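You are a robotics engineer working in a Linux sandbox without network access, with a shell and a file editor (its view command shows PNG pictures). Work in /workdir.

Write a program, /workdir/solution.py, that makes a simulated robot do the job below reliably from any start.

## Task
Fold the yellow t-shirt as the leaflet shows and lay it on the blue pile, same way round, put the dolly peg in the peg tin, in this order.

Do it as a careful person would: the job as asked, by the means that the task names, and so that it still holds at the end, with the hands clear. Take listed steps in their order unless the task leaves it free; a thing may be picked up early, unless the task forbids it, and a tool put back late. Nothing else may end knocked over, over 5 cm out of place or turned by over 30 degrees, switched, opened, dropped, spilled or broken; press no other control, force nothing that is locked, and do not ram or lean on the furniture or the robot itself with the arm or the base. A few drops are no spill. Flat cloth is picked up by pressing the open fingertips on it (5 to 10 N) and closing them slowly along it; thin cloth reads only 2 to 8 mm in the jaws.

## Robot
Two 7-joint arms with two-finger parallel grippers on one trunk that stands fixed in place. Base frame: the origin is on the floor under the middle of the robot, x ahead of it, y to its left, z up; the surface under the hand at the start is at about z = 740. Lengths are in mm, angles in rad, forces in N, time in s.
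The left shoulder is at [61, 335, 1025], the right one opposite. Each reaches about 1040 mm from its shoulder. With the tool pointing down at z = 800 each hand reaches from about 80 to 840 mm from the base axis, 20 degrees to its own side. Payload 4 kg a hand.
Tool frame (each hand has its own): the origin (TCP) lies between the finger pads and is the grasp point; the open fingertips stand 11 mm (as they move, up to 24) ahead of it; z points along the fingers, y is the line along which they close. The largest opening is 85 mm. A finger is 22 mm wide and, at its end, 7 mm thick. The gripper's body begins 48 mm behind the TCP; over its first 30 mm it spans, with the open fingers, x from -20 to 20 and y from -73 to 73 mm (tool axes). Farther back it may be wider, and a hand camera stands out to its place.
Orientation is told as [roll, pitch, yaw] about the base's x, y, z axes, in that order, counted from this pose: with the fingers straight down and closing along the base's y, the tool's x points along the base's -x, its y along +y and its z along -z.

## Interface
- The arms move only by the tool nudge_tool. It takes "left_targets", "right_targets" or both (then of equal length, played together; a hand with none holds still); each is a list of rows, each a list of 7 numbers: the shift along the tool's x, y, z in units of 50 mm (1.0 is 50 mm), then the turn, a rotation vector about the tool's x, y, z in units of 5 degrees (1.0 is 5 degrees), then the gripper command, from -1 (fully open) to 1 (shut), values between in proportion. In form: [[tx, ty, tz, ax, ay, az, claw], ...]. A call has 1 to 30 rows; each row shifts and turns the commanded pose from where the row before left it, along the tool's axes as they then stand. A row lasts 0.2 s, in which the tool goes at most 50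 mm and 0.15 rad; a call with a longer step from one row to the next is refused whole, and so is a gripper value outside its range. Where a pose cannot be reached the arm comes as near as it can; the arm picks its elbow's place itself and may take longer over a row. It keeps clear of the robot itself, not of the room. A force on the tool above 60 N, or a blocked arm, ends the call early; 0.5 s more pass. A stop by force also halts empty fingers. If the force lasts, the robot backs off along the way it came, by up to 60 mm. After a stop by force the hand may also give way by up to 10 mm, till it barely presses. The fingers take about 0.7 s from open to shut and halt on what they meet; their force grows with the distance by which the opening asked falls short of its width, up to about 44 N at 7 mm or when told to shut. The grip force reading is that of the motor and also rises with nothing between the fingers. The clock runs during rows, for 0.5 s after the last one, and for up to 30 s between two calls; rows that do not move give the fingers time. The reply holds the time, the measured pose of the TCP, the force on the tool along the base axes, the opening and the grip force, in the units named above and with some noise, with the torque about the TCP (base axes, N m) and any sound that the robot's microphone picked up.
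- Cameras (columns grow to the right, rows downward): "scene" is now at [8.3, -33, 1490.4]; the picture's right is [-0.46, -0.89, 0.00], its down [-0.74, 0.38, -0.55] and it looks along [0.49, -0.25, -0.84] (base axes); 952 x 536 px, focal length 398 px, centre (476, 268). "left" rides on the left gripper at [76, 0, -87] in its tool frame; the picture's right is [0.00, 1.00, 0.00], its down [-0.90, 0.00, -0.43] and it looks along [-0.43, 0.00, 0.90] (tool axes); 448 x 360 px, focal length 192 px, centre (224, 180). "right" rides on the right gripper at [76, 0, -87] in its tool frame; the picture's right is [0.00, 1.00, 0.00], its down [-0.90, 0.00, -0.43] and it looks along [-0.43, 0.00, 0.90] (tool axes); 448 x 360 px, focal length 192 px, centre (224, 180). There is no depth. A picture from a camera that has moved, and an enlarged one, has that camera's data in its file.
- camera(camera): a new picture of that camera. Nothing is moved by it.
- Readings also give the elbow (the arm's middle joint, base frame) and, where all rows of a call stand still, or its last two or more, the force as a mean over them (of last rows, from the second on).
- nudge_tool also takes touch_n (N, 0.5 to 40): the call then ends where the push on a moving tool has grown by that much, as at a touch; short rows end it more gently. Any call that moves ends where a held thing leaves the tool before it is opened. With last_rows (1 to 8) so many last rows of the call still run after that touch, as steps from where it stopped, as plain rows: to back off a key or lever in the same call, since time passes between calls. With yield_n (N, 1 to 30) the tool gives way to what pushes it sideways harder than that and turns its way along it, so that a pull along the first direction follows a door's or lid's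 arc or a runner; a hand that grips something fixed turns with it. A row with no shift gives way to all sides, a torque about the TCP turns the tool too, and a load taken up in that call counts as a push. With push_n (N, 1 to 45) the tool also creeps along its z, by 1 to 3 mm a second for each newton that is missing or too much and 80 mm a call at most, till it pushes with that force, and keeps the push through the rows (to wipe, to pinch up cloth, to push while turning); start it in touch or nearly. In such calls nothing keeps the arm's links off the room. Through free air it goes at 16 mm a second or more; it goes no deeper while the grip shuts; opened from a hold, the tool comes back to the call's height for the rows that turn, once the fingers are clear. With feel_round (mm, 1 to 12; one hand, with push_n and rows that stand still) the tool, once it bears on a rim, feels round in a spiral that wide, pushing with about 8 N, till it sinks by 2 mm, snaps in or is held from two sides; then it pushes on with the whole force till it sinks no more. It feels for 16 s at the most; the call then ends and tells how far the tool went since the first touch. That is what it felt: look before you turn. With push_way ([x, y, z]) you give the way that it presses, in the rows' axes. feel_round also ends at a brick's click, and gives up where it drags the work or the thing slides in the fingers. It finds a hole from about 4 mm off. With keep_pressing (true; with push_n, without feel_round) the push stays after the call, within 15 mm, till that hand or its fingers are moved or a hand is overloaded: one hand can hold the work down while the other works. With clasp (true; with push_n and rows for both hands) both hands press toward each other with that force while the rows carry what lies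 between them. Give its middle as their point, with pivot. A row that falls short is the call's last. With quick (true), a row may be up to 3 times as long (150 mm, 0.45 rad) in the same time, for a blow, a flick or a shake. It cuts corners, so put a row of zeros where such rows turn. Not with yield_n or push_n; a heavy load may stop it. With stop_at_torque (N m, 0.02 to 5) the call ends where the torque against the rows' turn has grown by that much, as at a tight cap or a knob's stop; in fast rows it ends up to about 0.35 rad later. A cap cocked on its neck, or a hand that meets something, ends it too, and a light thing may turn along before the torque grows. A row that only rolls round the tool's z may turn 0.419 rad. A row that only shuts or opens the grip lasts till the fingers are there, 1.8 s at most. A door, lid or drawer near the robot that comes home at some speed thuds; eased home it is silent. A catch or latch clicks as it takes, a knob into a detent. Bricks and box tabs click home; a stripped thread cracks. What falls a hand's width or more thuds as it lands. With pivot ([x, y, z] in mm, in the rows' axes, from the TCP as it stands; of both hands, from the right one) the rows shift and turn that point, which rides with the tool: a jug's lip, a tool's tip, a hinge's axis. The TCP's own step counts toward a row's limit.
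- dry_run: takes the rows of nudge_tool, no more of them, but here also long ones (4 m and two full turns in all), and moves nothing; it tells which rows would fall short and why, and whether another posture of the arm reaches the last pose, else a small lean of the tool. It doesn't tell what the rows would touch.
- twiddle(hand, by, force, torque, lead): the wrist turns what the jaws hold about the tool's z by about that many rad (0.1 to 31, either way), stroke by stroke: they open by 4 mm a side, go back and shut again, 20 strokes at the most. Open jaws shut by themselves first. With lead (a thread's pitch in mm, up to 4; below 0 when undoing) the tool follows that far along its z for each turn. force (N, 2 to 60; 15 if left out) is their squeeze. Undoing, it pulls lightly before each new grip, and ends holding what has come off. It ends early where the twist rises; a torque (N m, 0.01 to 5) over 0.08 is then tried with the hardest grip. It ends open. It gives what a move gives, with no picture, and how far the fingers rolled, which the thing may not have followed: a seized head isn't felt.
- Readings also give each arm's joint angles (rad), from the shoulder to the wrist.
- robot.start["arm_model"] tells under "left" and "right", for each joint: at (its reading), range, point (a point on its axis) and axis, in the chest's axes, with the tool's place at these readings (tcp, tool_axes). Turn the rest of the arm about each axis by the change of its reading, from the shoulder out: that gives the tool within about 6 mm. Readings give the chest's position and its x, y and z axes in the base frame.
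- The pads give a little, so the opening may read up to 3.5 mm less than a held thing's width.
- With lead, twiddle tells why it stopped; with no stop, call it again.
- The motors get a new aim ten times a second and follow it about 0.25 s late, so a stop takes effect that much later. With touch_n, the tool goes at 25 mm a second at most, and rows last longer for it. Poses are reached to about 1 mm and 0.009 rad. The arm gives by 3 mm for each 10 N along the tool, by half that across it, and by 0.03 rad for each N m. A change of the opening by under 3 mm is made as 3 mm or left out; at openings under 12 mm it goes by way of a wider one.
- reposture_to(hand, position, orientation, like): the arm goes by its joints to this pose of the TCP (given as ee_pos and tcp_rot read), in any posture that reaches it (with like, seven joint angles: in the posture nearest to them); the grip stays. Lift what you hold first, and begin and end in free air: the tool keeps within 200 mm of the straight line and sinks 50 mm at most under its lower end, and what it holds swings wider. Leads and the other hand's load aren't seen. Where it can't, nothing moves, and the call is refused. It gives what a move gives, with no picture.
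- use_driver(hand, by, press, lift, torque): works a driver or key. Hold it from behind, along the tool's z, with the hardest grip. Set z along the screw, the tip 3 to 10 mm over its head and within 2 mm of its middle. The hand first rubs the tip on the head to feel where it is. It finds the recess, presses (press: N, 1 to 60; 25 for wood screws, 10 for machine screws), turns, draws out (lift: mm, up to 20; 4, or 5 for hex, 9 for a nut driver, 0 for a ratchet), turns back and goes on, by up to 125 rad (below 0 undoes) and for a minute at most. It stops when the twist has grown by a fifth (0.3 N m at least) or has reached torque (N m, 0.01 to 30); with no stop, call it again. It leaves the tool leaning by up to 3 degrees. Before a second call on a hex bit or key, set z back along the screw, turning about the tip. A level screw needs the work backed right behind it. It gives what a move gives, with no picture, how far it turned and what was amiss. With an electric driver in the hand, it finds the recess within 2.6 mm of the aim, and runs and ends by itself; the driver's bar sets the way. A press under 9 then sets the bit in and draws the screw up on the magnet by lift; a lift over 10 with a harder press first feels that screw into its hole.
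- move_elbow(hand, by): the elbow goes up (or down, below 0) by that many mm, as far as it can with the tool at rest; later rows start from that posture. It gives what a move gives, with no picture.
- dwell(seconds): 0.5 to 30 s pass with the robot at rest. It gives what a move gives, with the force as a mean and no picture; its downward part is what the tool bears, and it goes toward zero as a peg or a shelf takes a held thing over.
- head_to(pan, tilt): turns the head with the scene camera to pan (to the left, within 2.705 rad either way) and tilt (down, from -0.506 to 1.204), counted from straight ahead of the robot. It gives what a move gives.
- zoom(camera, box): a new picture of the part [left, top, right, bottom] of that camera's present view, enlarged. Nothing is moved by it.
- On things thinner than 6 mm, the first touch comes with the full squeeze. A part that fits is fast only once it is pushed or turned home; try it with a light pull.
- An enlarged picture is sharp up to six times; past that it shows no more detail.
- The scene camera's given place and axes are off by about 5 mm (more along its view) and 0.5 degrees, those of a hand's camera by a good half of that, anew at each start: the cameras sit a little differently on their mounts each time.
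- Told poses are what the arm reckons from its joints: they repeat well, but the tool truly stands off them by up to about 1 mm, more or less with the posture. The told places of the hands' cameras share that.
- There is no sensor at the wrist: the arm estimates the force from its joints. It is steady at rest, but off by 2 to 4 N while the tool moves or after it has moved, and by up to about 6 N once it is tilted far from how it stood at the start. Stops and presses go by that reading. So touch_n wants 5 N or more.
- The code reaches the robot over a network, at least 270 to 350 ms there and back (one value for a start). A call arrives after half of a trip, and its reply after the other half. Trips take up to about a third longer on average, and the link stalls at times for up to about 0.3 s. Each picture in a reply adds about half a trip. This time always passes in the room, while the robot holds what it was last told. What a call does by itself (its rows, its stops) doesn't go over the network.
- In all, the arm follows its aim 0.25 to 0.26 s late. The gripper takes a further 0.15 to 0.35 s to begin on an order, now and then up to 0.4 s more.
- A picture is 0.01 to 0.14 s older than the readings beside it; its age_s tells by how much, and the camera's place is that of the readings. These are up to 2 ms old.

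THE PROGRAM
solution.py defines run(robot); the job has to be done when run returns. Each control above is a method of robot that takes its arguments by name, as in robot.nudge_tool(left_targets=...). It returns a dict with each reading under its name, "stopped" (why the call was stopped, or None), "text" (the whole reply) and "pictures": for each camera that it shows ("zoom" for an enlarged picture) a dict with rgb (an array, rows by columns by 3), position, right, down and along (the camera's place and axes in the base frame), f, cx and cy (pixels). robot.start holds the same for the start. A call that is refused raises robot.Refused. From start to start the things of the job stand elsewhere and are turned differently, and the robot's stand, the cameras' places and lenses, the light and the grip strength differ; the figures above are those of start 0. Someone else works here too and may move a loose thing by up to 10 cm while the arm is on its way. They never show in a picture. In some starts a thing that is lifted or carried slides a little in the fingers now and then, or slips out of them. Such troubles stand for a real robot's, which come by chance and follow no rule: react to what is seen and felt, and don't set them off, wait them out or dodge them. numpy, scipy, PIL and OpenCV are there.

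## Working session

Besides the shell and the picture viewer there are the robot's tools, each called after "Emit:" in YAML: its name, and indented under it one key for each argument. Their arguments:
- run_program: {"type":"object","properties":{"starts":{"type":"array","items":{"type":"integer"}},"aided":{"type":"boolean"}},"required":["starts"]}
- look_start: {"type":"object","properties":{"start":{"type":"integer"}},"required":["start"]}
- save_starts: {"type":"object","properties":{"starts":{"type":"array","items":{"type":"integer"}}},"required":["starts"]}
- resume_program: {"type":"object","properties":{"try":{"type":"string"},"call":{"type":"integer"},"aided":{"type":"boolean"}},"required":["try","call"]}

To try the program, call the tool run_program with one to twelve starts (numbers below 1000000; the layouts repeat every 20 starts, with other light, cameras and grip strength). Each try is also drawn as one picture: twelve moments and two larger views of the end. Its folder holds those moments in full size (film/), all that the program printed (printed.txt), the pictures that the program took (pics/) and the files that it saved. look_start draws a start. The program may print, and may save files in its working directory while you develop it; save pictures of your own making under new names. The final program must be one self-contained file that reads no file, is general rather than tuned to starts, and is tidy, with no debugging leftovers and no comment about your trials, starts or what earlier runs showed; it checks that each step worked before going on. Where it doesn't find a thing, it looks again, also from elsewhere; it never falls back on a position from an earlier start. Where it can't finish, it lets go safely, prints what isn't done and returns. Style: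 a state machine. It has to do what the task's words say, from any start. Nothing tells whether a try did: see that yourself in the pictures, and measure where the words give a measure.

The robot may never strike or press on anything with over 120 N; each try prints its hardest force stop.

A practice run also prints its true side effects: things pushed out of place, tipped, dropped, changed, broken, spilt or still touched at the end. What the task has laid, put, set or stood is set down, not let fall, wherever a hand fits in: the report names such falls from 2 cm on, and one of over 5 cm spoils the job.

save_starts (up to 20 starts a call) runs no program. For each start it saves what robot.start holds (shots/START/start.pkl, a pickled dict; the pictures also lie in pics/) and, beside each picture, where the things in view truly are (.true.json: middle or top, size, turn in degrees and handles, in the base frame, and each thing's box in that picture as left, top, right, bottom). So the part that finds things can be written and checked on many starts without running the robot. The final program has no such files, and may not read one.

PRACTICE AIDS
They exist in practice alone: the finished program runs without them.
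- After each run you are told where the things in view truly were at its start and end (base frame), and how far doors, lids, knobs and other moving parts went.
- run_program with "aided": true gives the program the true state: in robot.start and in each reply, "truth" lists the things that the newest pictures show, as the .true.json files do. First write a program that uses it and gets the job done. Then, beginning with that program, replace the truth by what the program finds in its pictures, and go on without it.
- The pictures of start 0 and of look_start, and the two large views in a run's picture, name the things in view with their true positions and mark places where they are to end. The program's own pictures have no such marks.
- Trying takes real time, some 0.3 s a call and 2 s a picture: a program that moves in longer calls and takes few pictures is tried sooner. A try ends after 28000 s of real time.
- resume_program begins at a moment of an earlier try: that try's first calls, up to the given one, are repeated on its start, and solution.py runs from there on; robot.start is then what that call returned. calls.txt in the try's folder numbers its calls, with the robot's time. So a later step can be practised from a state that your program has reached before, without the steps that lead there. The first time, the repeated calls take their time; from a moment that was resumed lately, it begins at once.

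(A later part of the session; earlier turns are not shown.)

View /workdir/tmp/r.png

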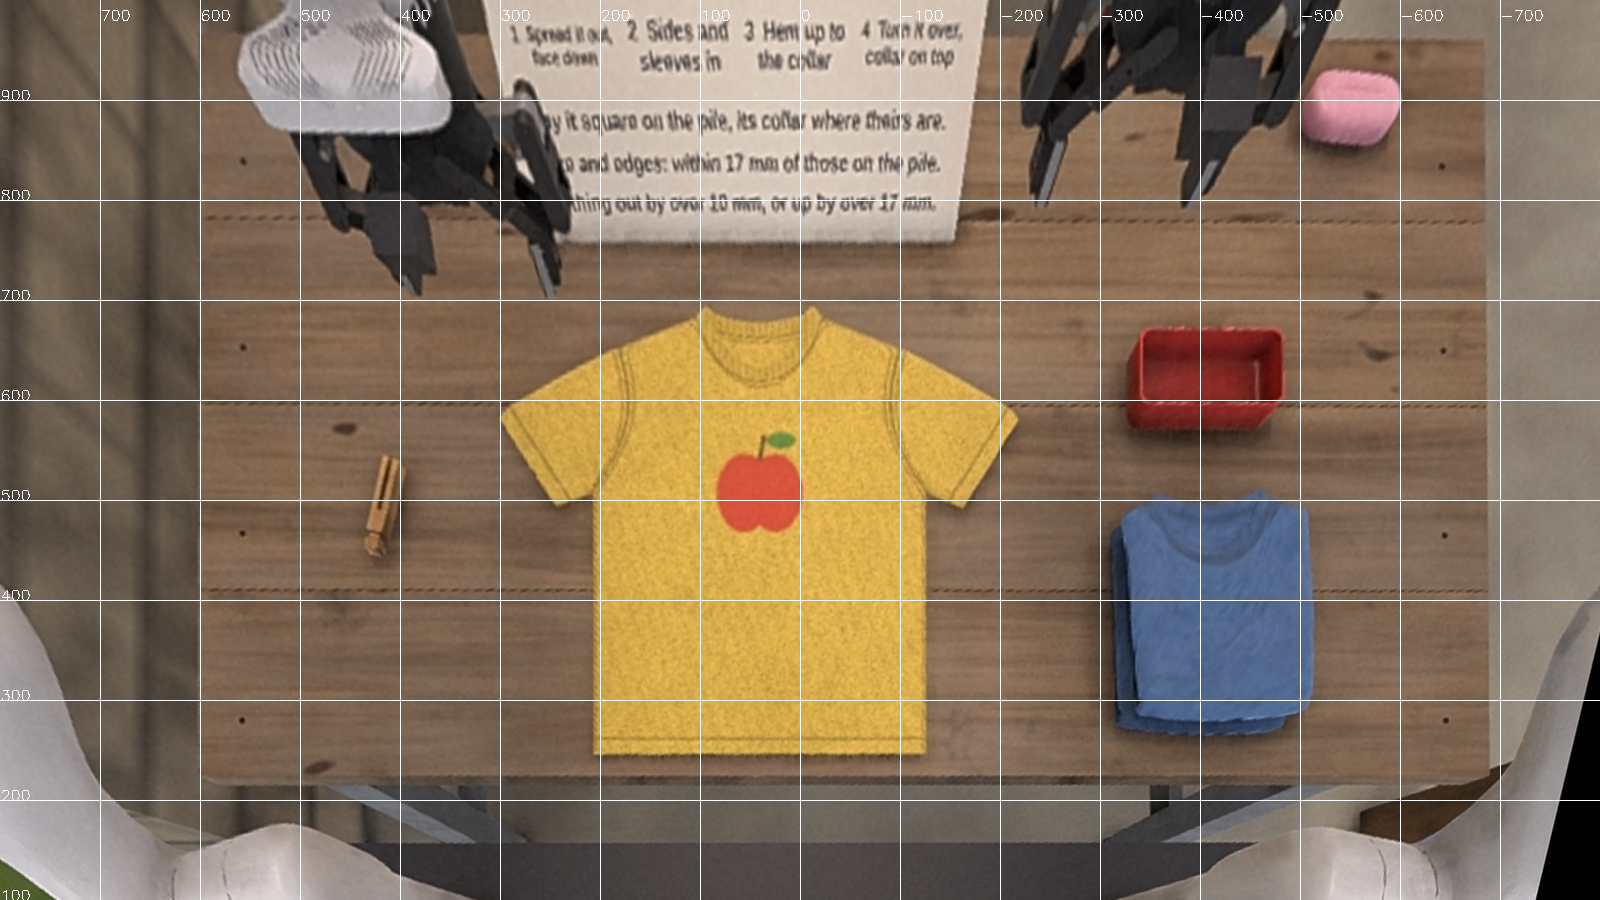

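```bash
cd /workdir; mkdir -p dev; cat > dev/lib.py <<'E'
import numpy as np, cv2, time
from scipy.spatial.transform import Rotation as Rot, Slerp
R0=np.diag([-1.,1.,-1.])
def ori(yaw=0.,pitch=0.,roll=0.):
    return Rot.from_euler('xyz',[roll,pitch,yaw],degrees=True).as_matrix()@R0
def claw(w): return float(np.clip(1-2*w/85.,-1,1))
def tiplen(w): return 24-13*(w/85.)**2
class Bot:
    def __init__(s,robot):
        s.r=robot; s.last=robot.start; s.w={h:(85. if robot.start[h+'_width']>80 else 0. if robot.start[h+'_width']<12 else robot.start[h+'_width']) for h in('left','right')}; s.t0=time.time()
    def pose(s,h):
        return np.array(s.last[h+'_ee_pos'],float),Rot.from_euler('xyz',s.last[h+'_tcp_rot']).as_matrix()@R0
    def log(s,tag):
        l=s.last
        print(tag,'t=%.1f real=%.0f'%(l['time'],time.time()-s.t0),l.get('stopped'),*['\n    %s %s %s F%s w%.1f g%.1f'%(h[0],l[h+'_ee_pos'],l[h+'_tcp_rot'],l[h+'_ft_force'],l[h+'_width'],l[h+'_grip_force']) for h in('left','right')])
    def play(s,paths,tag='',**kw):
        n=max(len(v) for v in paths.values())
        for k in range(0,n,30):
            a={}
            for h,pa in paths.items():
                p,R=s.pose(h); rows=[]
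                for i in range(k,min(n,k+30)):
                    q,Q,w=pa[min(i,len(pa)-1)]
                    rows.append([*map(float,R.T@(q-p)/50),*map(float,np.degrees(Rot.from_matrix(R.T@Q).as_rotvec())/5),claw(w)])
                    p,R=q,Q; s.w[h]=w
                a[h+'_targets']=rows
            s.last=s.r.nudge_tool(**a,**kw)
            s.log(tag)
            if s.last['stopped']: break
        return s.last
    def go(s,tag='',step=40.,turn=.13,hold=0,**kw):
        """kw: left=[(p,R,w),...] key poses"""
        keys={h:kw.pop(h) for h in('left','right') if h in kw}
        cur={h:(*s.pose(h),s.w[h]) for h in keys}; paths={h:[] for h in keys}
        for i in range(max(len(v) for v in keys.values())):
            nx={}
            for h in keys:
                k=keys[h][min(i,len(keys[h])-1)]
                nx[h]=tuple(cur[h][j] if k[j] is None else (np.array(k[j],float) if j<2 else k[j]) for j in range(3))
            n=1
            for h in keys:
                n=max(n,int(np.ceil(np.linalg.norm(nx[h][0]-cur[h][0])/step)),int(np.ceil(Rot.from_matrix(cur[h][1].T@nx[h][1]).magnitude()/turn)))
            for h in keys:
                rv=Rot.from_matrix(cur[h][1].T@nx[h][1]).as_rotvec()
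                for j in range(1,n+1):
                    t=j/n
                    paths[h].append((cur[h][0]*(1-t)+nx[h][0]*t,cur[h][1]@Rot.from_rotvec(rv*t).as_matrix(),cur[h][2]*(1-t)+nx[h][2]*t))
            cur=nx
        for h in keys: paths[h]+= [paths[h][-1]]*hold
        return s.play(paths,tag,**kw)
    def grip(s,hands,w,n=1,hold=0,tag='grip',**kw):
        paths={}
        for h in hands:
            p,R=s.pose(h)
            paths[h]=[(p,R,s.w[h]+(w-s.w[h])*(i+1)/n) for i in range(n)]+[(p,R,w)]*hold
        return s.play(paths,tag,**kw)
    def pic(s,cam='scene'):
        r=s.r.camera(camera=cam); return r['pictures'][cam]
def truth(rep,name):
    return [t for t in rep['truth'] if t['name']==name]
E
cat > dev/e1.py <<'E'
def run(robot):
    b=Bot(robot)
    print(robot.start['truth'])
    T=robot.start['truth']
    if isinstance(T,dict): T=T.get('things',T)
    sh=[t for t in T if t['name']=='yellow t-shirt'][0]
    c=np.array(sh['own_corners'])
    L=c[0]+[12,-20,0]; Rr=c[1]+[12,20,0]
    b.go('above',left=[([L[0],L[1],790],ori(90),40)],right=[([Rr[0],Rr[1],790],ori(-90),40)])
    print(b.last['text'], b.last['pictures'].keys())
    b.go('touchL',left=[([L[0],L[1],750],None,40)],step=4,touch_n=6)
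    b.go('touchR',right=[([Rr[0],Rr[1],750],None,40)],step=4,touch_n=6)
    b.pic('left')
    b.grip(['left'],0,n=10,hold=2,push_n=7)
    print(b.last['text'])
    b.grip(['right'],0,n=10,hold=2,push_n=7)
    b.pic('left')
    b.go('lift',left=[([L[0],L[1],830],None,0)],right=[([Rr[0],Rr[1],830],None,0)],step=20)
    b.pic();b.pic('left')
    b.go('lift',left=[([L[0]+150,L[1],1050],None,0),([L[0]+200,L[1],1230],None,0)],right=[([Rr[0]+150,Rr[1],1050],None,0),([Rr[0]+200,Rr[1],1230],None,0)],step=25)
    b.pic()
    print(b.last.get('truth'))
E
cat > mk.sh <<'E'
#!/bin/bash
cat dev/lib.py dev/$1.py > solution.py; python3 -m py_compile solution.py; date
E
chmod +x mk.sh; ./mk.sh e1
```

```text
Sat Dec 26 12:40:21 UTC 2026
```

Emit:
run_program:
  starts: [19]
  aided: true

```text
start 19: the program ran to its end; ended at 24 s after 12 calls; force stops 0; side effects: picker tee is still touched; picture: runs/002_start19/film.png
truly, at the start (base frame, mm): yellow t-shirt middle [483.0, 37.0, 742.0], its own corners (two of the hem, then the upper outer ends) [[252.0, 203.0, 742.0], [252.0, -130.0, 742.0], [598.0, -216.0, 743.0], [598.0, 289.0, 743.0]], the middle of its top edge [686.0, 37.0, 742.0], 100% lying open; dolly peg middle [495.0, 409.0, 748.0], turned 167.0 degrees; peg tin top [615.0, -400.0, 744.0], turned -90.0 degrees; folded blue t-shirt middle [388.0, -406.0, 771.0], turned -88.0 degrees; peg tin middle [615.0, -400.0, 757.0], turned -90.0 degrees; folded blue t-shirt middle [386.0, -402.0, 750.0], turned -91.0 degrees; leaflet middle [862.0, 52.0, 873.0], turned -90.0 degrees
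truly, at the end (base frame, mm): yellow t-shirt middle [463.0, 37.0, 999.0], its own corners (two of the hem, then the upper outer ends) [[462.0, 202.0, 1211.0], [463.0, -120.0, 1211.0], [437.0, -149.0, 860.0], [424.0, 200.0, 864.0]], the middle of its top edge [451.0, 40.0, 797.0], 11% lying open; dolly peg middle [495.0, 409.0, 748.0], turned 167.0 degrees; peg tin top [615.0, -400.0, 744.0], turned -90.0 degrees
real=22 stopped in row 9 (right hand): the force on the tool changed by as much as was asked; the commanded pose now lies on the row's line, as far along as the tool got 
    l [264.3, 183.7, 764.5] [0.0, -0.001, 1.569] F[0.6, 0.4, 1.1] w40.0 g0.1 
    r [263.9, -109.5, 765.2] [0.005, -0.002, -1.569] F[0.3, 0.0, 2.0] w40.0 g0.0
grip t=12.5 real=47 None 
    l [264.9, 183.0, 765.6] [-0.007, 0.0, 1.571] F[1.8, 0.1, 6.7] w4.0 g22.2 
    r [264.0, -109.5, 765.2] [0.005, -0.002, -1.571] F[0.3, 0.1, 1.8] w40.0 g0.0
time: 12.5
left_ee_pos: [264.9, 183.0, 765.6]
left_tcp_rot: [-0.007, 0.0, 1.571]
left_ft_force: [1.8, 0.1, 6.7]
left_mean force: [1.78, -0.1, 6.64]
left_moment: [-0.05, 0.04, 0.04]
left_width: 4.0
left_grip_force: 22.2
left_joint angles: [0.538, 0.539, -0.11, 2.487, 0.485, 0.129, 0.457]
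left_elbow: [247.8, 224.1, 1385.9]
right_ee_pos: [264.0, -109.5, 765.2]
right_tcp_rot: [0.005, -0.002, -1.571]
right_ft_force: [0.3, 0.1, 1.8]
right_mean force: [0.23, 0.0, 1.93]
right_moment: [0.01, 0.2, -0.03]
right_width: 40.0
right_grip_force: 0.0
right_joint angles: [0.696, 0.576, -0.171, 2.334, 0.394, 0.257, 0.349]
right_elbow: [239.1, -188.0, 1378.1]
left joints allow a turn about the tool's z of: [3.491, -5.411]
chest position: [-0.0, -0.0, 1025.2]
chest axes: [[1.0, 0.0, 0.0001], [0.0, 1.0, 0.0], [-0.0001, 0.0, 1.0]]
head pan, tilt: [0.211, 1.147]
grip t=15.9 real=70 None 
    l [264.9, 183.1, 765.6] [-0.007, 0.0, 1.571] F[1.7, 0.0, 6.7] w4.0 g22.4 
    r [265.1, -108.6, 766.4] [0.007, 0.005, -1.571] F[0.8, 1.6, 7.8] w2.8 g23.1
lift t=18.0 real=84 None 
    l [263.6, 183.7, 826.9] [0.0, -0.002, 1.571] F[0.9, 1.9, -0.6] w4.0 g22.3 
    r [263.0, -111.1, 827.1] [0.004, 0.002, -1.571] F[1.1, 0.3, -0.9] w2.8 g23.7
lift t=23.5 real=120 None 
    l [463.6, 183.2, 1230.0] [0.0, -0.004, 1.573] F[1.6, 0.9, -0.3] w4.0 g22.0 
    r [463.7, -110.1, 1230.6] [0.004, 0.002, -1.569] F[0.7, 1.1, -0.1] w2.8 g23.7
[{'name': 'yellow t-shirt', 'centre': [468.0, 37.0, 999.0], 'corners': [[499.0, -151.0, 855.0], [513.0, 217.0, 861.0], [441.0, 204.0, 876.0], [427.0, -145.0, 866.0]], 'top_z': 1220.0, 'own_corners': [[462.0, 202.0, 1211.0], [464.0, -121.0, 1212.0], [438.0, -148.0, 860.0], [452.0, 207.0, 863.0]], 'lies_open': 0.12, 'neck': [457.0, 39.0, 797.0]}, {'name': 'dolly peg', 'centre': [495.0, 409.0, 748.0], 'size': [92.0, 16.0, 16.0], 'yaw': 167.0, 'tilt': 0, 'foot_top_z': [740.0, 756.0]}, {'name': 'peg tin', 'top': [615.0, -400.0, 744.0], 'size': [134.0, 69.0], 'yaw': -90.0}]
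```

```bash
cd /workdir; ls -R runs/002_start19; head -20 runs/002_start19/printed.txt | cut -c1-300; cat runs/002_start19/calls.txt | cut -c1-200
```

```text
runs/002_start19:
calls.txt
film
film.png
pics
printed.txt
solution.py

runs/002_start19/film:
00_0s.png
01_6s.png
02_6s.png
03_12s.png
04_18s.png
05_18s.png
06_18s.png
07_18s.png
08_24s.png
09_24s.png
10_24s.png
11_24s.png

runs/002_start19/pics:
000_left.json
000_left.png
000_right.json
000_right.png
000_scene.json
000_scene.png
005_left.json
005_left.png
009_left.json
009_left.png
012_scene.json
012_scene.png
013_left.json
013_left.png
016_scene.json
016_scene.png
[{'name': 'yellow t-shirt', 'centre': [483.0, 37.0, 742.0], 'corners': [[252.0, -130.0, 742.0], [598.0, -216.0, 743.0], [598.0, 289.0, 743.0], [252.0, 203.0, 742.0]], 'top_z': 749.0, 'own_corners': [[252.0, 203.0, 742.0], [252.0, -130.0, 742.0], [598.0, -216.0, 743.0], [598.0, 289.0, 743.0]], 'lies_
above t=3.3 real=3 None 
    l [264.2, 182.4, 788.5] [0.002, -0.002, 1.573] F[1.9, 1.5, 0.6] w40.0 g0.0 
    r [263.9, -110.3, 789.6] [0.004, -0.004, -1.573] F[1.2, 1.1, -0.6] w40.0 g0.1
time: 3.3
left_ee_pos: [264.2, 182.4, 788.5]
left_tcp_rot: [0.002, -0.002, 1.573]
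left_ft_force: [1.9, 1.5, 0.6]
left_moment: [-0.34, 0.35, -0.01]
left_width: 40.0
left_grip_force: 0.0
left_joint angles: [0.44, 0.463, -0.234, 2.461, 0.431, 0.251, 0.501]
left_elbow: [231.0, 256.0, 1401.9]
right_ee_pos: [263.9, -110.3, 789.6]
right_tcp_rot: [0.004, -0.004, -1.573]
right_ft_force: [1.2, 1.1, -0.6]
right_moment: [-0.06, 0.21, -0.03]
right_width: 40.0
right_grip_force: 0.1
right_joint angles: [0.641, 0.506, -0.239, 2.314, 0.354, 0.353, 0.384]
1 3.3 s nudge_tool
2 5.8 s nudge_tool
3 8.4 s nudge_tool
4 8.7 s camera
5 12.5 s nudge_tool
6 15.9 s nudge_tool
7 16.2 s camera
8 18.0 s nudge_tool
9 18.3 s camera
10 18.8 s camera
11 23.5 s nudge_tool
12 23.8 s camera
```

View /workdir/runs/002_start19/film.png

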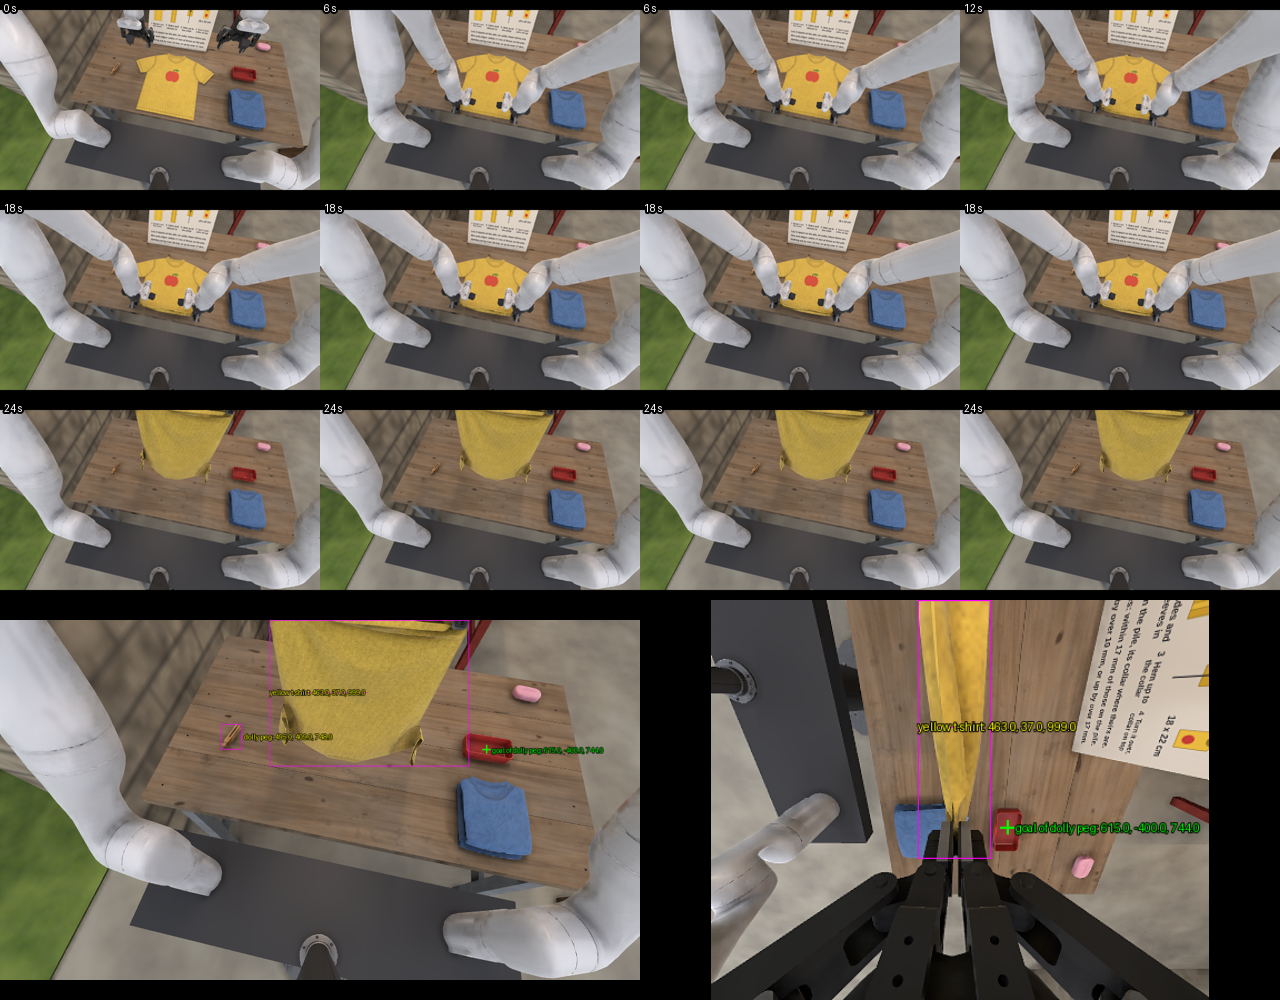

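```bash
cd /workdir; cat > tmp/mont.py <<'E'
import sys,cv2,numpy as np
# usage: mont.py out cols height files...
out,cols,H=sys.argv[1],int(sys.argv[2]),int(sys.argv[3])
ims=[]
for f in sys.argv[4:]:
    crop=None
    if ':' in f: f,c=f.split(':'); crop=list(map(int,c.split(',')))
    im=cv2.imread(f)
    if crop: im=im[crop[1]:crop[3],crop[0]:crop[2]]
    im=cv2.resize(im,(int(im.shape[1]*H/im.shape[0]),H),interpolation=cv2.INTER_AREA if H<im.shape[0] else cv2.INTER_CUBIC)
    cv2.putText(im,f.split('/')[-1][:-4],(4,16),0,.5,(255,255,255),2);cv2.putText(im,f.split('/')[-1][:-4],(4,16),0,.5,(0,0,0),1)
    ims.append(im)
rows=[np.hstack(ims[k:k+cols]) for k in range(0,len(ims),cols)]
W=max(r.shape[1] for r in rows)
cv2.imwrite(out,np.vstack([np.pad(r,((0,0),(0,W-r.shape[1]),(0,0))) for r in rows]))
E
cd runs/002_start19/pics; python3 ../../../tmp/mont.py ../../../tmp/a.png 3 360 005_left.png 009_left.png 013_left.png 012_scene.png:300,80,700,400 016_scene.png:300,0,750,300; sed -n '/touchL/,+2p' ../printed.txt
```

```text
touchL t=5.8 real=9 stopped in row 8 (left hand): the force on the tool changed by as much as was asked; the commanded pose now lies on the row's line, as far along as the tool got 
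    l [264.2, 183.6, 764.2] [-0.002, -0.001, 1.569] F[0.6, 0.4, 2.2] w40.0 g0.1 
    r [264.4, -110.0, 790.1] [0.004, -0.002, -1.569] F[1.4, 0.8, -0.7] w40.0 g0.0
```

View /workdir/tmp/a.png

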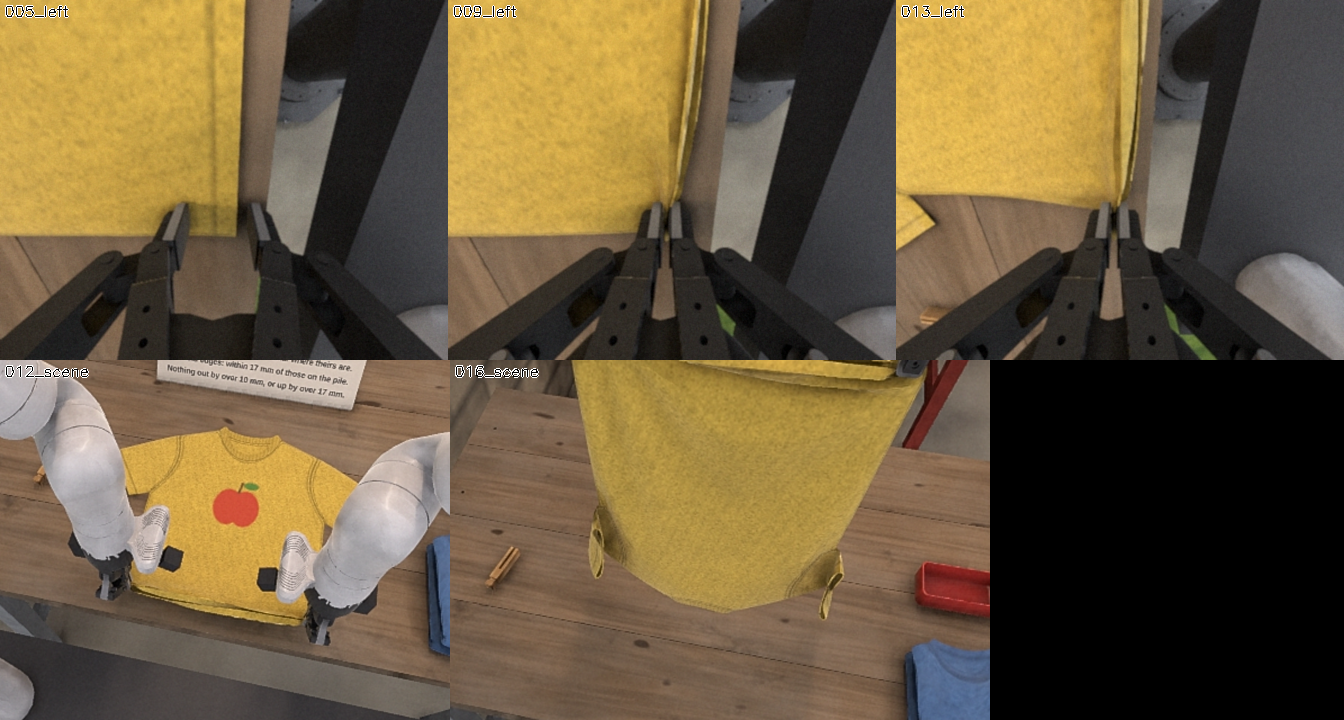

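```bash
cd /workdir; cat > dev/e2.py <<'E'
def run(robot):
    b=Bot(robot)
    yl,yr=186,-113
    def both(pts,w=0,**kw):
        b.go('m',left=[([x,yl,z],None,w) for x,z in pts],right=[([x,yr,z],None,w) for x,z in pts],**kw)
    both([(250,1190)],step=35)
    b.pic()
    both([(290,1150),(400,1050)],step=25)
    b.pic()
    both([(560,890)],step=25)
    b.pic()
    both([(670,790),(690,770)],step=25)
    b.pic();b.pic('left')
    b.grip(['left','right'],45,n=3)
    b.pic('left')
    b.go('up',left=[([690,yl,830],None,45),([600,350,1000],None,45)],right=[([690,yr,830],None,45),([600,-350,1000],None,45)],step=45)
    b.pic()
    print(b.last.get('truth'))
E
./mk.sh e2
```

```text
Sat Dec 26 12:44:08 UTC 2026
```

Emit:
resume_program:
  try: "002_start19"
  call: 12
  aided: true

```text
start 19: the program ran to its end; ended at 43 s after 13 calls; force stops 0; side effects: none; picture: runs/003_start19/film.png
truly, at the start (base frame, mm): yellow t-shirt middle [483.0, 37.0, 742.0], its own corners (two of the hem, then the upper outer ends) [[252.0, 203.0, 742.0], [252.0, -130.0, 742.0], [598.0, -216.0, 743.0], [598.0, 289.0, 743.0]], the middle of its top edge [686.0, 37.0, 742.0], 100% lying open; dolly peg middle [495.0, 409.0, 748.0], turned 167.0 degrees; peg tin top [615.0, -400.0, 744.0], turned -90.0 degrees; folded blue t-shirt middle [388.0, -406.0, 771.0], turned -88.0 degrees; peg tin middle [615.0, -400.0, 757.0], turned -90.0 degrees; folded blue t-shirt middle [386.0, -402.0, 750.0], turned -91.0 degrees; leaflet middle [862.0, 52.0, 873.0], turned -90.0 degrees
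truly, at the end (base frame, mm): yellow t-shirt middle [492.0, 37.0, 745.0], its own corners (two of the hem, then the upper outer ends) [[684.0, 197.0, 757.0], [696.0, -112.0, 761.0], [403.0, -185.0, 741.0], [416.0, 224.0, 741.0]], the middle of its top edge [290.0, 45.0, 745.0], 89% lying open; dolly peg middle [495.0, 409.0, 748.0], turned 167.0 degrees; peg tin top [615.0, -400.0, 744.0], turned -90.0 degrees; peg tin middle [615.0, -400.0, 757.0], turned -90.0 degrees; folded blue t-shirt middle [388.0, -406.0, 771.0], turned -88.0 degrees; folded blue t-shirt middle [386.0, -402.0, 750.0], turned -91.0 degrees; bar of soap middle [890.0, -550.0, 755.0], turned -96.0 degrees; leaflet middle [862.0, 52.0, 873.0], turned -90.0 degrees
m t=26.4 real=10 None 
    l [249.8, 185.7, 1189.6] [0.0, -0.002, 1.573] F[2.2, 1.5, -0.4] w4.0 g21.9 
    r [249.5, -113.1, 1190.2] [0.004, 0.002, -1.569] F[0.5, 1.1, -0.4] w2.8 g23.9
m t=29.5 real=23 None 
    l [399.8, 185.0, 1049.8] [0.0, -0.003, 1.571] F[0.8, 1.0, -1.1] w4.0 g21.7 
    r [401.1, -114.2, 1050.3] [0.002, 0.003, -1.571] F[-0.1, 0.1, 0.2] w2.8 g23.5
m t=32.7 real=38 None 
    l [559.4, 185.0, 890.0] [0.0, -0.003, 1.571] F[0.8, 0.1, -1.4] w4.0 g21.9 
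    r [560.7, -113.2, 890.2] [0.004, 0.003, -1.571] F[1.3, 2.0, 0.2] w2.8 g23.1
m t=35.6 real=54 None 
    l [690.5, 186.1, 770.8] [0.0, -0.003, 1.571] F[-0.6, 0.1, 0.4] w4.0 g22.5 
    r [689.8, -112.5, 770.6] [0.002, 0.003, -1.571] F[-0.4, 0.8, 0.8] w2.8 g23.9
grip t=38.9 real=70 None 
    l [690.1, 186.2, 770.6] [0.0, -0.003, 1.571] F[-0.6, 0.0, -0.7] w44.8 g0.1 
    r [689.5, -112.2, 769.6] [0.001, -0.004, -1.573] F[1.1, -0.1, -0.5] w44.8 g0.0
up t=42.8 real=80 None 
    l [599.9, 350.4, 999.3] [0.0, -0.002, 1.571] F[-0.4, 0.7, -1.4] w44.8 g0.0 
    r [600.2, -351.1, 998.8] [0.003, -0.004, -1.571] F[0.9, 0.3, -1.3] w44.8 g0.1
[{'name': 'yellow t-shirt', 'centre': [492.0, 37.0, 745.0], 'corners': [[374.0, -161.0, 742.0], [696.0, -117.0, 752.0], [695.0, 195.0, 748.0], [391.0, 237.0, 748.0]], 'top_z': 773.0, 'own_corners': [[684.0, 197.0, 757.0], [696.0, -112.0, 761.0], [403.0, -185.0, 741.0], [416.0, 224.0, 741.0]], 'lies_open': 0.89, 'neck': [290.0, 45.0, 745.0]}, {'name': 'dolly peg', 'centre': [495.0, 409.0, 748.0], 'size': [92.0, 16.0, 16.0], 'yaw': 167.0, 'tilt': 0, 'foot_top_z': [740.0, 756.0]}, {'name': 'peg tin', 'top': [615.0, -400.0, 744.0], 'size': [134.0, 69.0], 'yaw': -90.0}, {'name': 'peg tin', 'centre': [615.0, -400.0, 757.0], 'size': [140.0, 75.0, 35.0], 'yaw': -90.0, 'tilt': 0, 'foot_top_z': [740.0, 775.0]}, {'name': 'folded blue t-shirt', 'centre': [388.0, -406.0, 771.0], 'size': [189.0, 229.0, 21.0], 'yaw': -88.0, 'tilt': 0, 'foot_top_z': [761.0, 782.0]}, {'name': 'folded blue t-shirt', 'centre': [386.0, -402.0, 750.0], 'size': [189.0, 229.0, 21.0], 'yaw': -91.0, 'tilt': 0, 'foot_top_z': [738.0, 762.0]}, {'name': 'bar of soap', 'centre': [890.0, -550.0, 755.0], 'size': [87.0, 57.0, 30.0], 'yaw': -96.0, 'tilt': 0, 'foot_top_z': [740.0, 770.0]}, {'name':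 'leaflet', 'centre': [862.0, 52.0, 873.0], 'size': [420.0, 193.0, 265.0], 'yaw': -90.0, 'tilt': 0, 'foot_top_z': [740.0, 1005.0]}]
```

```bash
cd /workdir; ls runs runs/003*/pics; cat runs/003*/printed.txt | cut -c1-200
```

```text
runs:
002_start19
003_start19

runs/003_start19/pics:
017_scene.json
017_scene.png
019_scene.json
019_scene.png
021_scene.json
021_scene.png
023_scene.json
023_scene.png
025_scene.json
025_scene.png
026_left.json
026_left.png
028_left.json
028_left.png
031_scene.json
031_scene.png
m t=26.4 real=10 None 
    l [249.8, 185.7, 1189.6] [0.0, -0.002, 1.573] F[2.2, 1.5, -0.4] w4.0 g21.9 
    r [249.5, -113.1, 1190.2] [0.004, 0.002, -1.569] F[0.5, 1.1, -0.4] w2.8 g23.9
m t=29.5 real=23 None 
    l [399.8, 185.0, 1049.8] [0.0, -0.003, 1.571] F[0.8, 1.0, -1.1] w4.0 g21.7 
    r [401.1, -114.2, 1050.3] [0.002, 0.003, -1.571] F[-0.1, 0.1, 0.2] w2.8 g23.5
m t=32.7 real=38 None 
    l [559.4, 185.0, 890.0] [0.0, -0.003, 1.571] F[0.8, 0.1, -1.4] w4.0 g21.9 
    r [560.7, -113.2, 890.2] [0.004, 0.003, -1.571] F[1.3, 2.0, 0.2] w2.8 g23.1
m t=35.6 real=54 None 
    l [690.5, 186.1, 770.8] [0.0, -0.003, 1.571] F[-0.6, 0.1, 0.4] w4.0 g22.5 
    r [689.8, -112.5, 770.6] [0.002, 0.003, -1.571] F[-0.4, 0.8, 0.8] w2.8 g23.9
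grip t=38.9 real=70 None 
    l [690.1, 186.2, 770.6] [0.0, -0.003, 1.571] F[-0.6, 0.0, -0.7] w44.8 g0.1 
    r [689.5, -112.2, 769.6] [0.001, -0.004, -1.573] F[1.1, -0.1, -0.5] w44.8 g0.0
up t=42.8 real=80 None 
    l [599.9, 350.4, 999.3] [0.0, -0.002, 1.571] F[-0.4, 0.7, -1.4] w44.8 g0.0 
    r [600.2, -351.1, 998.8] [0.003, -0.004, -1.571] F[0.9, 0.3, -1.3] w44.8 g0.1
[{'name': 'yellow t-shirt', 'centre': [492.0, 37.0, 745.0], 'corners': [[374.0, -161.0, 742.0], [696.0, -117.0, 752.0], [695.0, 195.0, 748.0], [391.0, 237.0, 748.0]], 'top_z': 773.0, 'own_corners': [[
```

```bash
cd /workdir/runs/003_start19/pics; python3 ../../../tmp/mont.py ../../../tmp/a.png 3 420 017_scene.png:250,0,750,420 019_scene.png:250,0,750,420 021_scene.png:250,0,750,420 023_scene.png:250,0,750,420 026_left.png 028_left.png 031_scene.png:330,100,680,380
```

```text
(no output)
```

View /workdir/tmp/a.png

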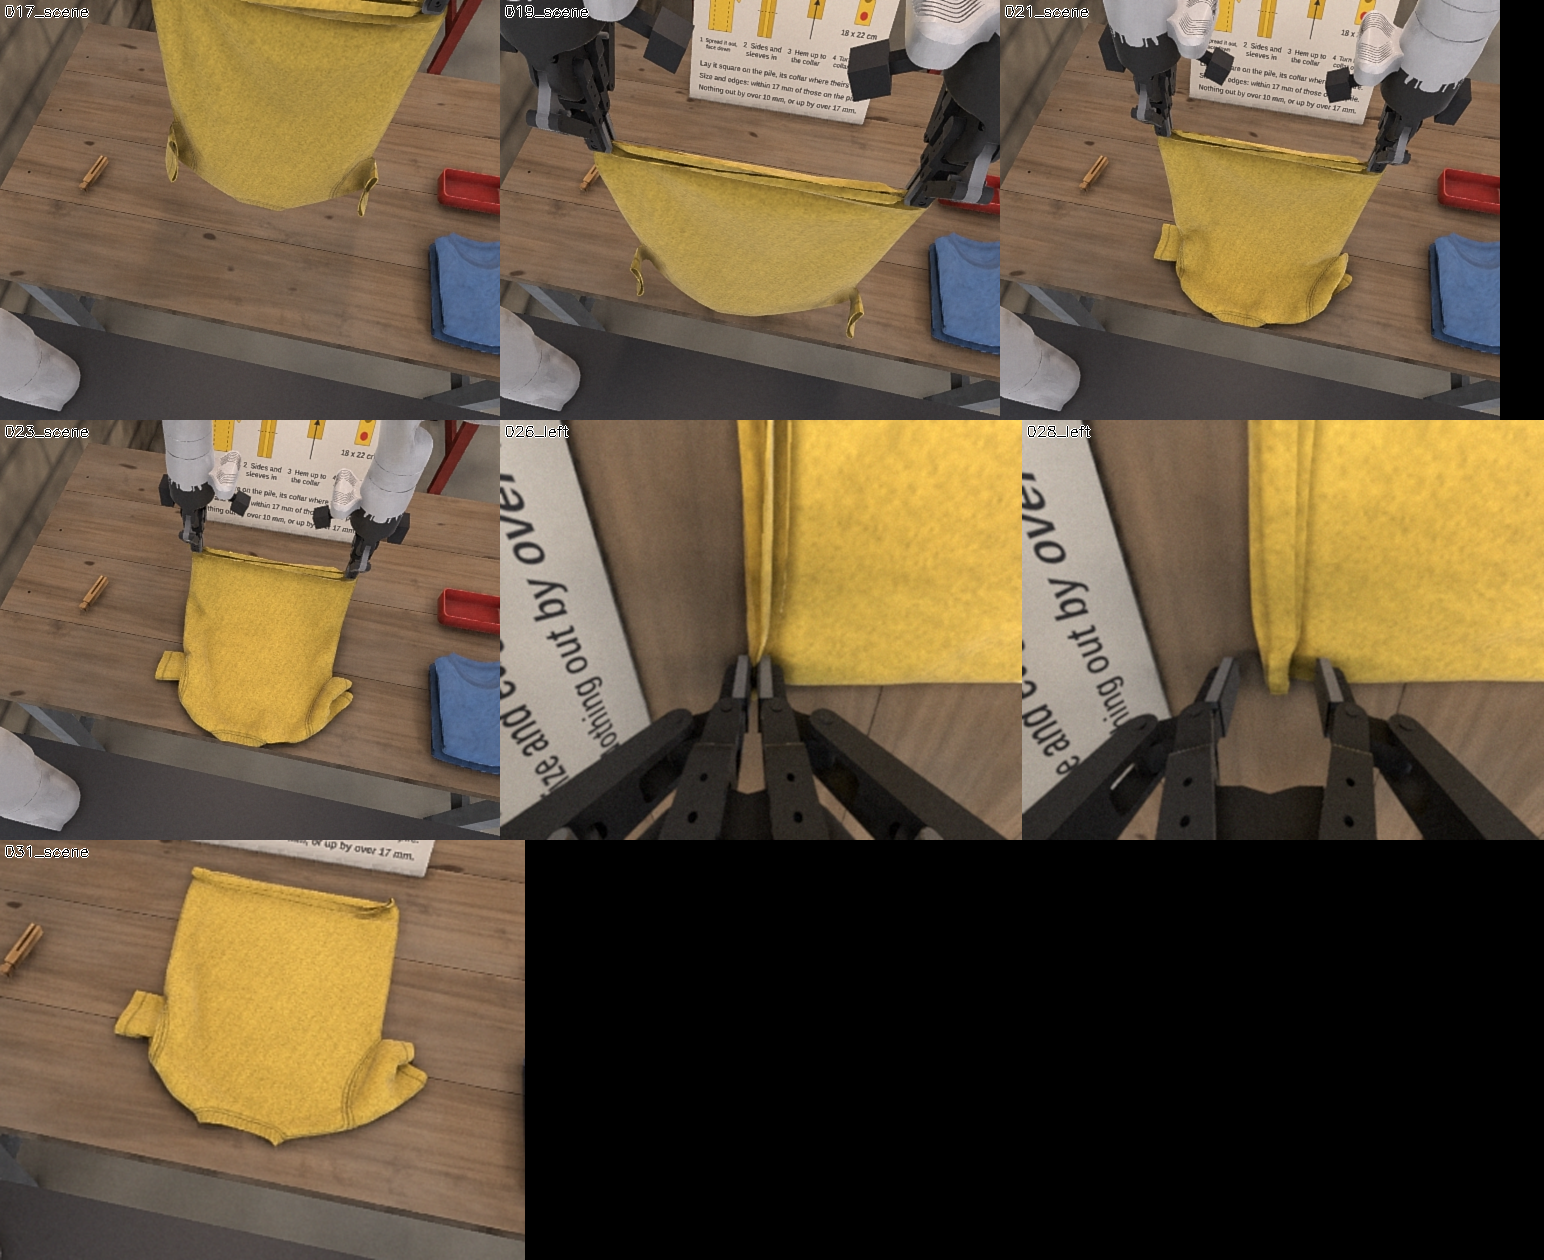

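```bash
cd /workdir; cat >> dev/lib.py <<'E'
def rz(a): return Rot.from_euler('z',a,degrees=True).as_matrix()
def ry(a): return Rot.from_euler('y',a,degrees=True).as_matrix()
def rx(a): return Rot.from_euler('x',a,degrees=True).as_matrix()
def shirt_frame(rep):
    sh=truth(rep,'yellow t-shirt')[0]; c=np.array(sh['own_corners'])
    o=(c[0]+c[1])/2; d=np.array(sh['neck'])-o; a=np.degrees(np.arctan2(d[1],d[0]))
    return o,a
def zoom(b,pts,m=30):
    p=b.r.start['pictures']['scene'] if not hasattr(b,'sc') else b.sc
    P=np.array(pts,float)-p['position']; d=P@np.array(p['along'])
    u=p['cx']+p['f']*(P@np.array(p['right']))/d; v=p['cy']+p['f']*(P@np.array(p['down']))/d
    return b.r.zoom(camera='scene',box=[int(max(0,u.min()-m)),int(max(0,v.min()-m)),int(min(951,u.max()+m)),int(min(535,v.max()+m))])['pictures']['zoom']
def tr(rep):
    for t in rep.get('truth',[]):
        if 'yellow' in t['name']: print('TRUTH',t)
E
cat > dev/e3.py <<'E'
def run(robot):
    b=Bot(robot)
    o,a=shirt_frame(robot.start)
    var={252:(40,30,0),266:(30,18,0),235:(30,22,25)}[int(round(o[0]))]
    w,inner,tw=var
    print('variant',var)
    S={'left':1,'right':-1}
    P={};Q={}
    for h,s in S.items():
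        n=rz(a+s*tw)@[1,0,0]
        P[h]=o+rz(a)@[400,s*145,0]-n*(inner-w/2); P[h][2]=0
        Q[h]=ori(a+s*tw-s*90)
    Z=lambda z:np.array([0,0,z])
    b.go('above',**{h:[(P[h]+Z(800),Q[h],w),(P[h]+Z(767),Q[h],w)] for h in S},step=48,turn=.145)
    b.play({h:[(P[h]+Z(767),Q[h],w)]*3+[(P[h]+Z(767),Q[h],w*(1-i/6)) for i in range(1,7)]+[(P[h]+Z(767),Q[h],0)] for h in S},'pinch',push_n=7)
    b.pic('left')
    half=np.linalg.norm(P['left']-P['right'])/2+3; yc=o[1]
    def K(pts,w=0): return {h:[([x,yc+s*half,z],ry(-p)@ori(-s*90),w) for x,z,p in pts] for h,s in S.items()}
    x0=o[0]
    b.go('lift',**K([(x0+380,830,0),(x0+250,1080,20),(x0+300,1190,45),(x0+470,1180,60)]),step=35)
    b.pic()
    b.go('lay',**K([(x0+430,1130,55),(x0+250,960,35)]),step=28)
    b.pic()
    b.go('lay',**K([(x0+70,795,20),(x0+30,770,20)]),step=28)
    b.pic('left')
    b.go('open',**K([(x0+30,770,20)],45),hold=2)
    b.go('up',**{h:[([x0+20,yc+s*half,830],None,45),([x0+150,yc+s*380,950],ori(-s*90),45)] for h,s in S.items()},step=48)
    zoom(b,[[x0,yc+260,740],[x0,yc-260,740],[x0+470,yc+200,740],[x0+470,yc-200,740]],10)
    tr(b.r.camera(camera='scene'))
E
./mk.sh e3
```

```text
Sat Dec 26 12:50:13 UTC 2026
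```

Emit:
run_program:
  starts: [19,18,15]
  aided: true

```text
start 19: the program crashed; ended at 4 s after 2 calls; force stops 0; side effects: none; picture: runs/004_start19/film.png
truly, at the start (base frame, mm): yellow t-shirt middle [483.0, 37.0, 742.0], its own corners (two of the hem, then the upper outer ends) [[252.0, 203.0, 742.0], [252.0, -130.0, 742.0], [598.0, -216.0, 743.0], [598.0, 289.0, 743.0]], the middle of its top edge [686.0, 37.0, 742.0], 100% lying open; dolly peg middle [495.0, 409.0, 748.0], turned 167.0 degrees; peg tin top [615.0, -400.0, 744.0], turned -90.0 degrees; folded blue t-shirt middle [388.0, -406.0, 771.0], turned -88.0 degrees; peg tin middle [615.0, -400.0, 757.0], turned -90.0 degrees; folded blue t-shirt middle [386.0, -402.0, 750.0], turned -91.0 degrees; leaflet middle [862.0, 52.0, 873.0], turned -90.0 degrees
truly, at the end (base frame, mm): yellow t-shirt middle [483.0, 37.0, 742.0], its own corners (two of the hem, then the upper outer ends) [[252.0, 203.0, 742.0], [252.0, -130.0, 742.0], [598.0, -216.0, 743.0], [598.0, 289.0, 743.0]], the middle of its top edge [686.0, 37.0, 742.0], 100% lying open; dolly peg middle [495.0, 409.0, 748.0], turned 167.0 degrees; peg tin top [615.0, -400.0, 744.0], turned -90.0 degrees; peg tin middle [615.0, -400.0, 757.0], turned -90.0 degrees; leaflet middle [862.0, 52.0, 873.0], turned -90.0 degrees; folded blue t-shirt middle [388.0, -406.0, 771.0], turned -88.0 degrees; folded blue t-shirt middle [386.0, -402.0, 750.0], turned -91.0 degrees
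variant (40, 30, 0)
above t=3.4 real=3 None 
    l [591.3, 195.3, 864.2] [0.007, 0.0, -1.021] F[-0.1, 2.6, 0.4] w52.8 g0.0 
    r [597.4, -136.8, 878.1] [0.004, -0.002, 1.044] F[0.8, -0.3, -0.4] w52.5 g0.1
Traceback (most recent call last):
  File "solution.py", line 90, in run
    b.play({h:[(P[h]+Z(767),Q[h],w)]*3+[(P[h]+Z(767),Q[h],w*(1-i/6)) for i in range(1,7)]+[(P[h]+Z(767),Q[h],0)] for h in S},'pinch',push_n=7)
    ~~~~~~^^^^^^^^^^^^^^^^^^^^^^^^^^^^^^^^^^^^^^^^^^^^^^^^^^^^^^^^^^^^^^^^^^^^^^^^^^^^^^^^^^^^^^^^^^^^^^^^^^^^^^^^^^^^^^^^^^^^^^^^^^^^^^^^^^^^
  File "solution.py", line 27, in play
    s.last=s.r.nudge_tool(**a,**kw)
           ~~~~~~~~~~~~~~^^^^^^^^^^
Refused: row 1 steps farther than a row can; nothing moved

start 18: the program crashed; ended at 4 s after 2 calls; force stops 0; side effects: none; picture: runs/004_start18/film.png
truly, at the start (base frame, mm): yellow t-shirt middle [497.0, -7.0, 742.0], its own corners (two of the hem, then the upper outer ends) [[266.0, 159.0, 742.0], [266.0, -174.0, 742.0], [612.0, -260.0, 743.0], [612.0, 245.0, 743.0]], the middle of its top edge [700.0, -7.0, 742.0], 100% lying open; dolly peg middle [459.0, 395.0, 748.0], turned -46.0 degrees; peg tin top [615.0, -400.0, 744.0], turned -90.0 degrees; folded blue t-shirt middle [380.0, -356.0, 771.0], turned -90.0 degrees; folded blue t-shirt middle [379.0, -354.0, 750.0], turned -93.0 degrees; peg tin middle [615.0, -400.0, 757.0], turned -90.0 degrees; leaflet middle [879.0, 7.0, 873.0], turned -90.0 degrees
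truly, at the end (base frame, mm): yellow t-shirt middle [497.0, -7.0, 742.0], its own corners (two of the hem, then the upper outer ends) [[266.0, 159.0, 742.0], [266.0, -174.0, 742.0], [612.0, -260.0, 743.0], [612.0, 245.0, 743.0]], the middle of its top edge [700.0, -7.0, 742.0], 100% lying open; dolly peg middle [459.0, 395.0, 748.0], turned -46.0 degrees; peg tin top [615.0, -400.0, 744.0], turned -90.0 degrees; peg tin middle [615.0, -400.0, 757.0], turned -90.0 degrees; folded blue t-shirt middle [380.0, -356.0, 771.0], turned -90.0 degrees; leaflet middle [879.0, 7.0, 873.0], turned -90.0 degrees; folded blue t-shirt middle [379.0, -354.0, 750.0], turned -93.0 degrees
variant (30, 18, 0)
above t=3.6 real=3 None 
    l [606.3, 160.1, 866.3] [-0.004, -0.002, -1.003] F[1.7, 0.8, -0.3] w44.8 g0.0 
    r [599.9, -182.2, 878.6] [0.0, -0.003, 0.998] F[0.5, 0.0, -0.5] w44.8 g0.1
Traceback (most recent call last):
  File "solution.py", line 90, in run
    b.play({h:[(P[h]+Z(767),Q[h],w)]*3+[(P[h]+Z(767),Q[h],w*(1-i/6)) for i in range(1,7)]+[(P[h]+Z(767),Q[h],0)] for h in S},'pinch',push_n=7)
    ~~~~~~^^^^^^^^^^^^^^^^^^^^^^^^^^^^^^^^^^^^^^^^^^^^^^^^^^^^^^^^^^^^^^^^^^^^^^^^^^^^^^^^^^^^^^^^^^^^^^^^^^^^^^^^^^^^^^^^^^^^^^^^^^^^^^^^^^^^
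  File "solution.py", line 27, in play
    s.last=s.r.nudge_tool(**a,**kw)
           ~~~~~~~~~~~~~~^^^^^^^^^^
Refused: row 1 steps farther than a row can; nothing moved

start 15: the program crashed; ended at 3 s after 2 calls; force stops 0; side effects: none; picture: runs/004_start15/film.png
truly, at the start (base frame, mm): yellow t-shirt middle [466.0, 60.0, 742.0], its own corners (two of the hem, then the upper outer ends) [[235.0, 226.0, 742.0], [235.0, -107.0, 742.0], [581.0, -193.0, 743.0], [581.0, 312.0, 743.0]], the middle of its top edge [669.0, 60.0, 742.0], 100% lying open; dolly peg middle [367.0, 401.0, 748.0], turned -172.0 degrees; peg tin top [565.0, -350.0, 744.0], turned -90.0 degrees; folded blue t-shirt middle [367.0, -334.0, 771.0], turned -69.0 degrees; folded blue t-shirt middle [365.0, -330.0, 750.0], turned -72.0 degrees; peg tin middle [565.0, -350.0, 757.0], turned -90.0 degrees; leaflet middle [816.0, -55.0, 873.0], turned -91.0 degrees
truly, at the end (base frame, mm): yellow t-shirt middle [466.0, 60.0, 742.0], its own corners (two of the hem, then the upper outer ends) [[235.0, 226.0, 742.0], [235.0, -107.0, 742.0], [581.0, -193.0, 743.0], [581.0, 312.0, 743.0]], the middle of its top edge [669.0, 60.0, 742.0], 100% lying open; dolly peg middle [367.0, 401.0, 748.0], turned -172.0 degrees; peg tin top [565.0, -350.0, 744.0], turned -90.0 degrees; leaflet middle [816.0, -55.0, 873.0], turned -91.0 degrees; peg tin middle [565.0, -350.0, 757.0], turned -90.0 degrees; folded blue t-shirt middle [367.0, -334.0, 771.0], turned -69.0 degrees; folded blue t-shirt middle [365.0, -330.0, 750.0], turned -72.0 degrees
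variant (30, 22, 25)
above t=2.9 real=3 None 
    l [614.1, 220.3, 833.2] [0.004, -0.002, -0.929] F[0.5, -0.2, 0.3] w37.2 g0.0 
    r [605.1, -87.2, 831.6] [0.002, -0.003, 0.997] F[-1.6, -0.7, 0.5] w37.2 g0.0
Traceback (most recent call last):
  File "solution.py", line 90, in run
    b.play({h:[(P[h]+Z(767),Q[h],w)]*3+[(P[h]+Z(767),Q[h],w*(1-i/6)) for i in range(1,7)]+[(P[h]+Z(767),Q[h],0)] for h in S},'pinch',push_n=7)
    ~~~~~~^^^^^^^^^^^^^^^^^^^^^^^^^^^^^^^^^^^^^^^^^^^^^^^^^^^^^^^^^^^^^^^^^^^^^^^^^^^^^^^^^^^^^^^^^^^^^^^^^^^^^^^^^^^^^^^^^^^^^^^^^^^^^^^^^^^^
  File "solution.py", line 27, in play
    s.last=s.r.nudge_tool(**a,**kw)
           ~~~~~~~~~~~~~~^^^^^^^^^^
Refused: row 1 steps farther than a row can; nothing moved
```

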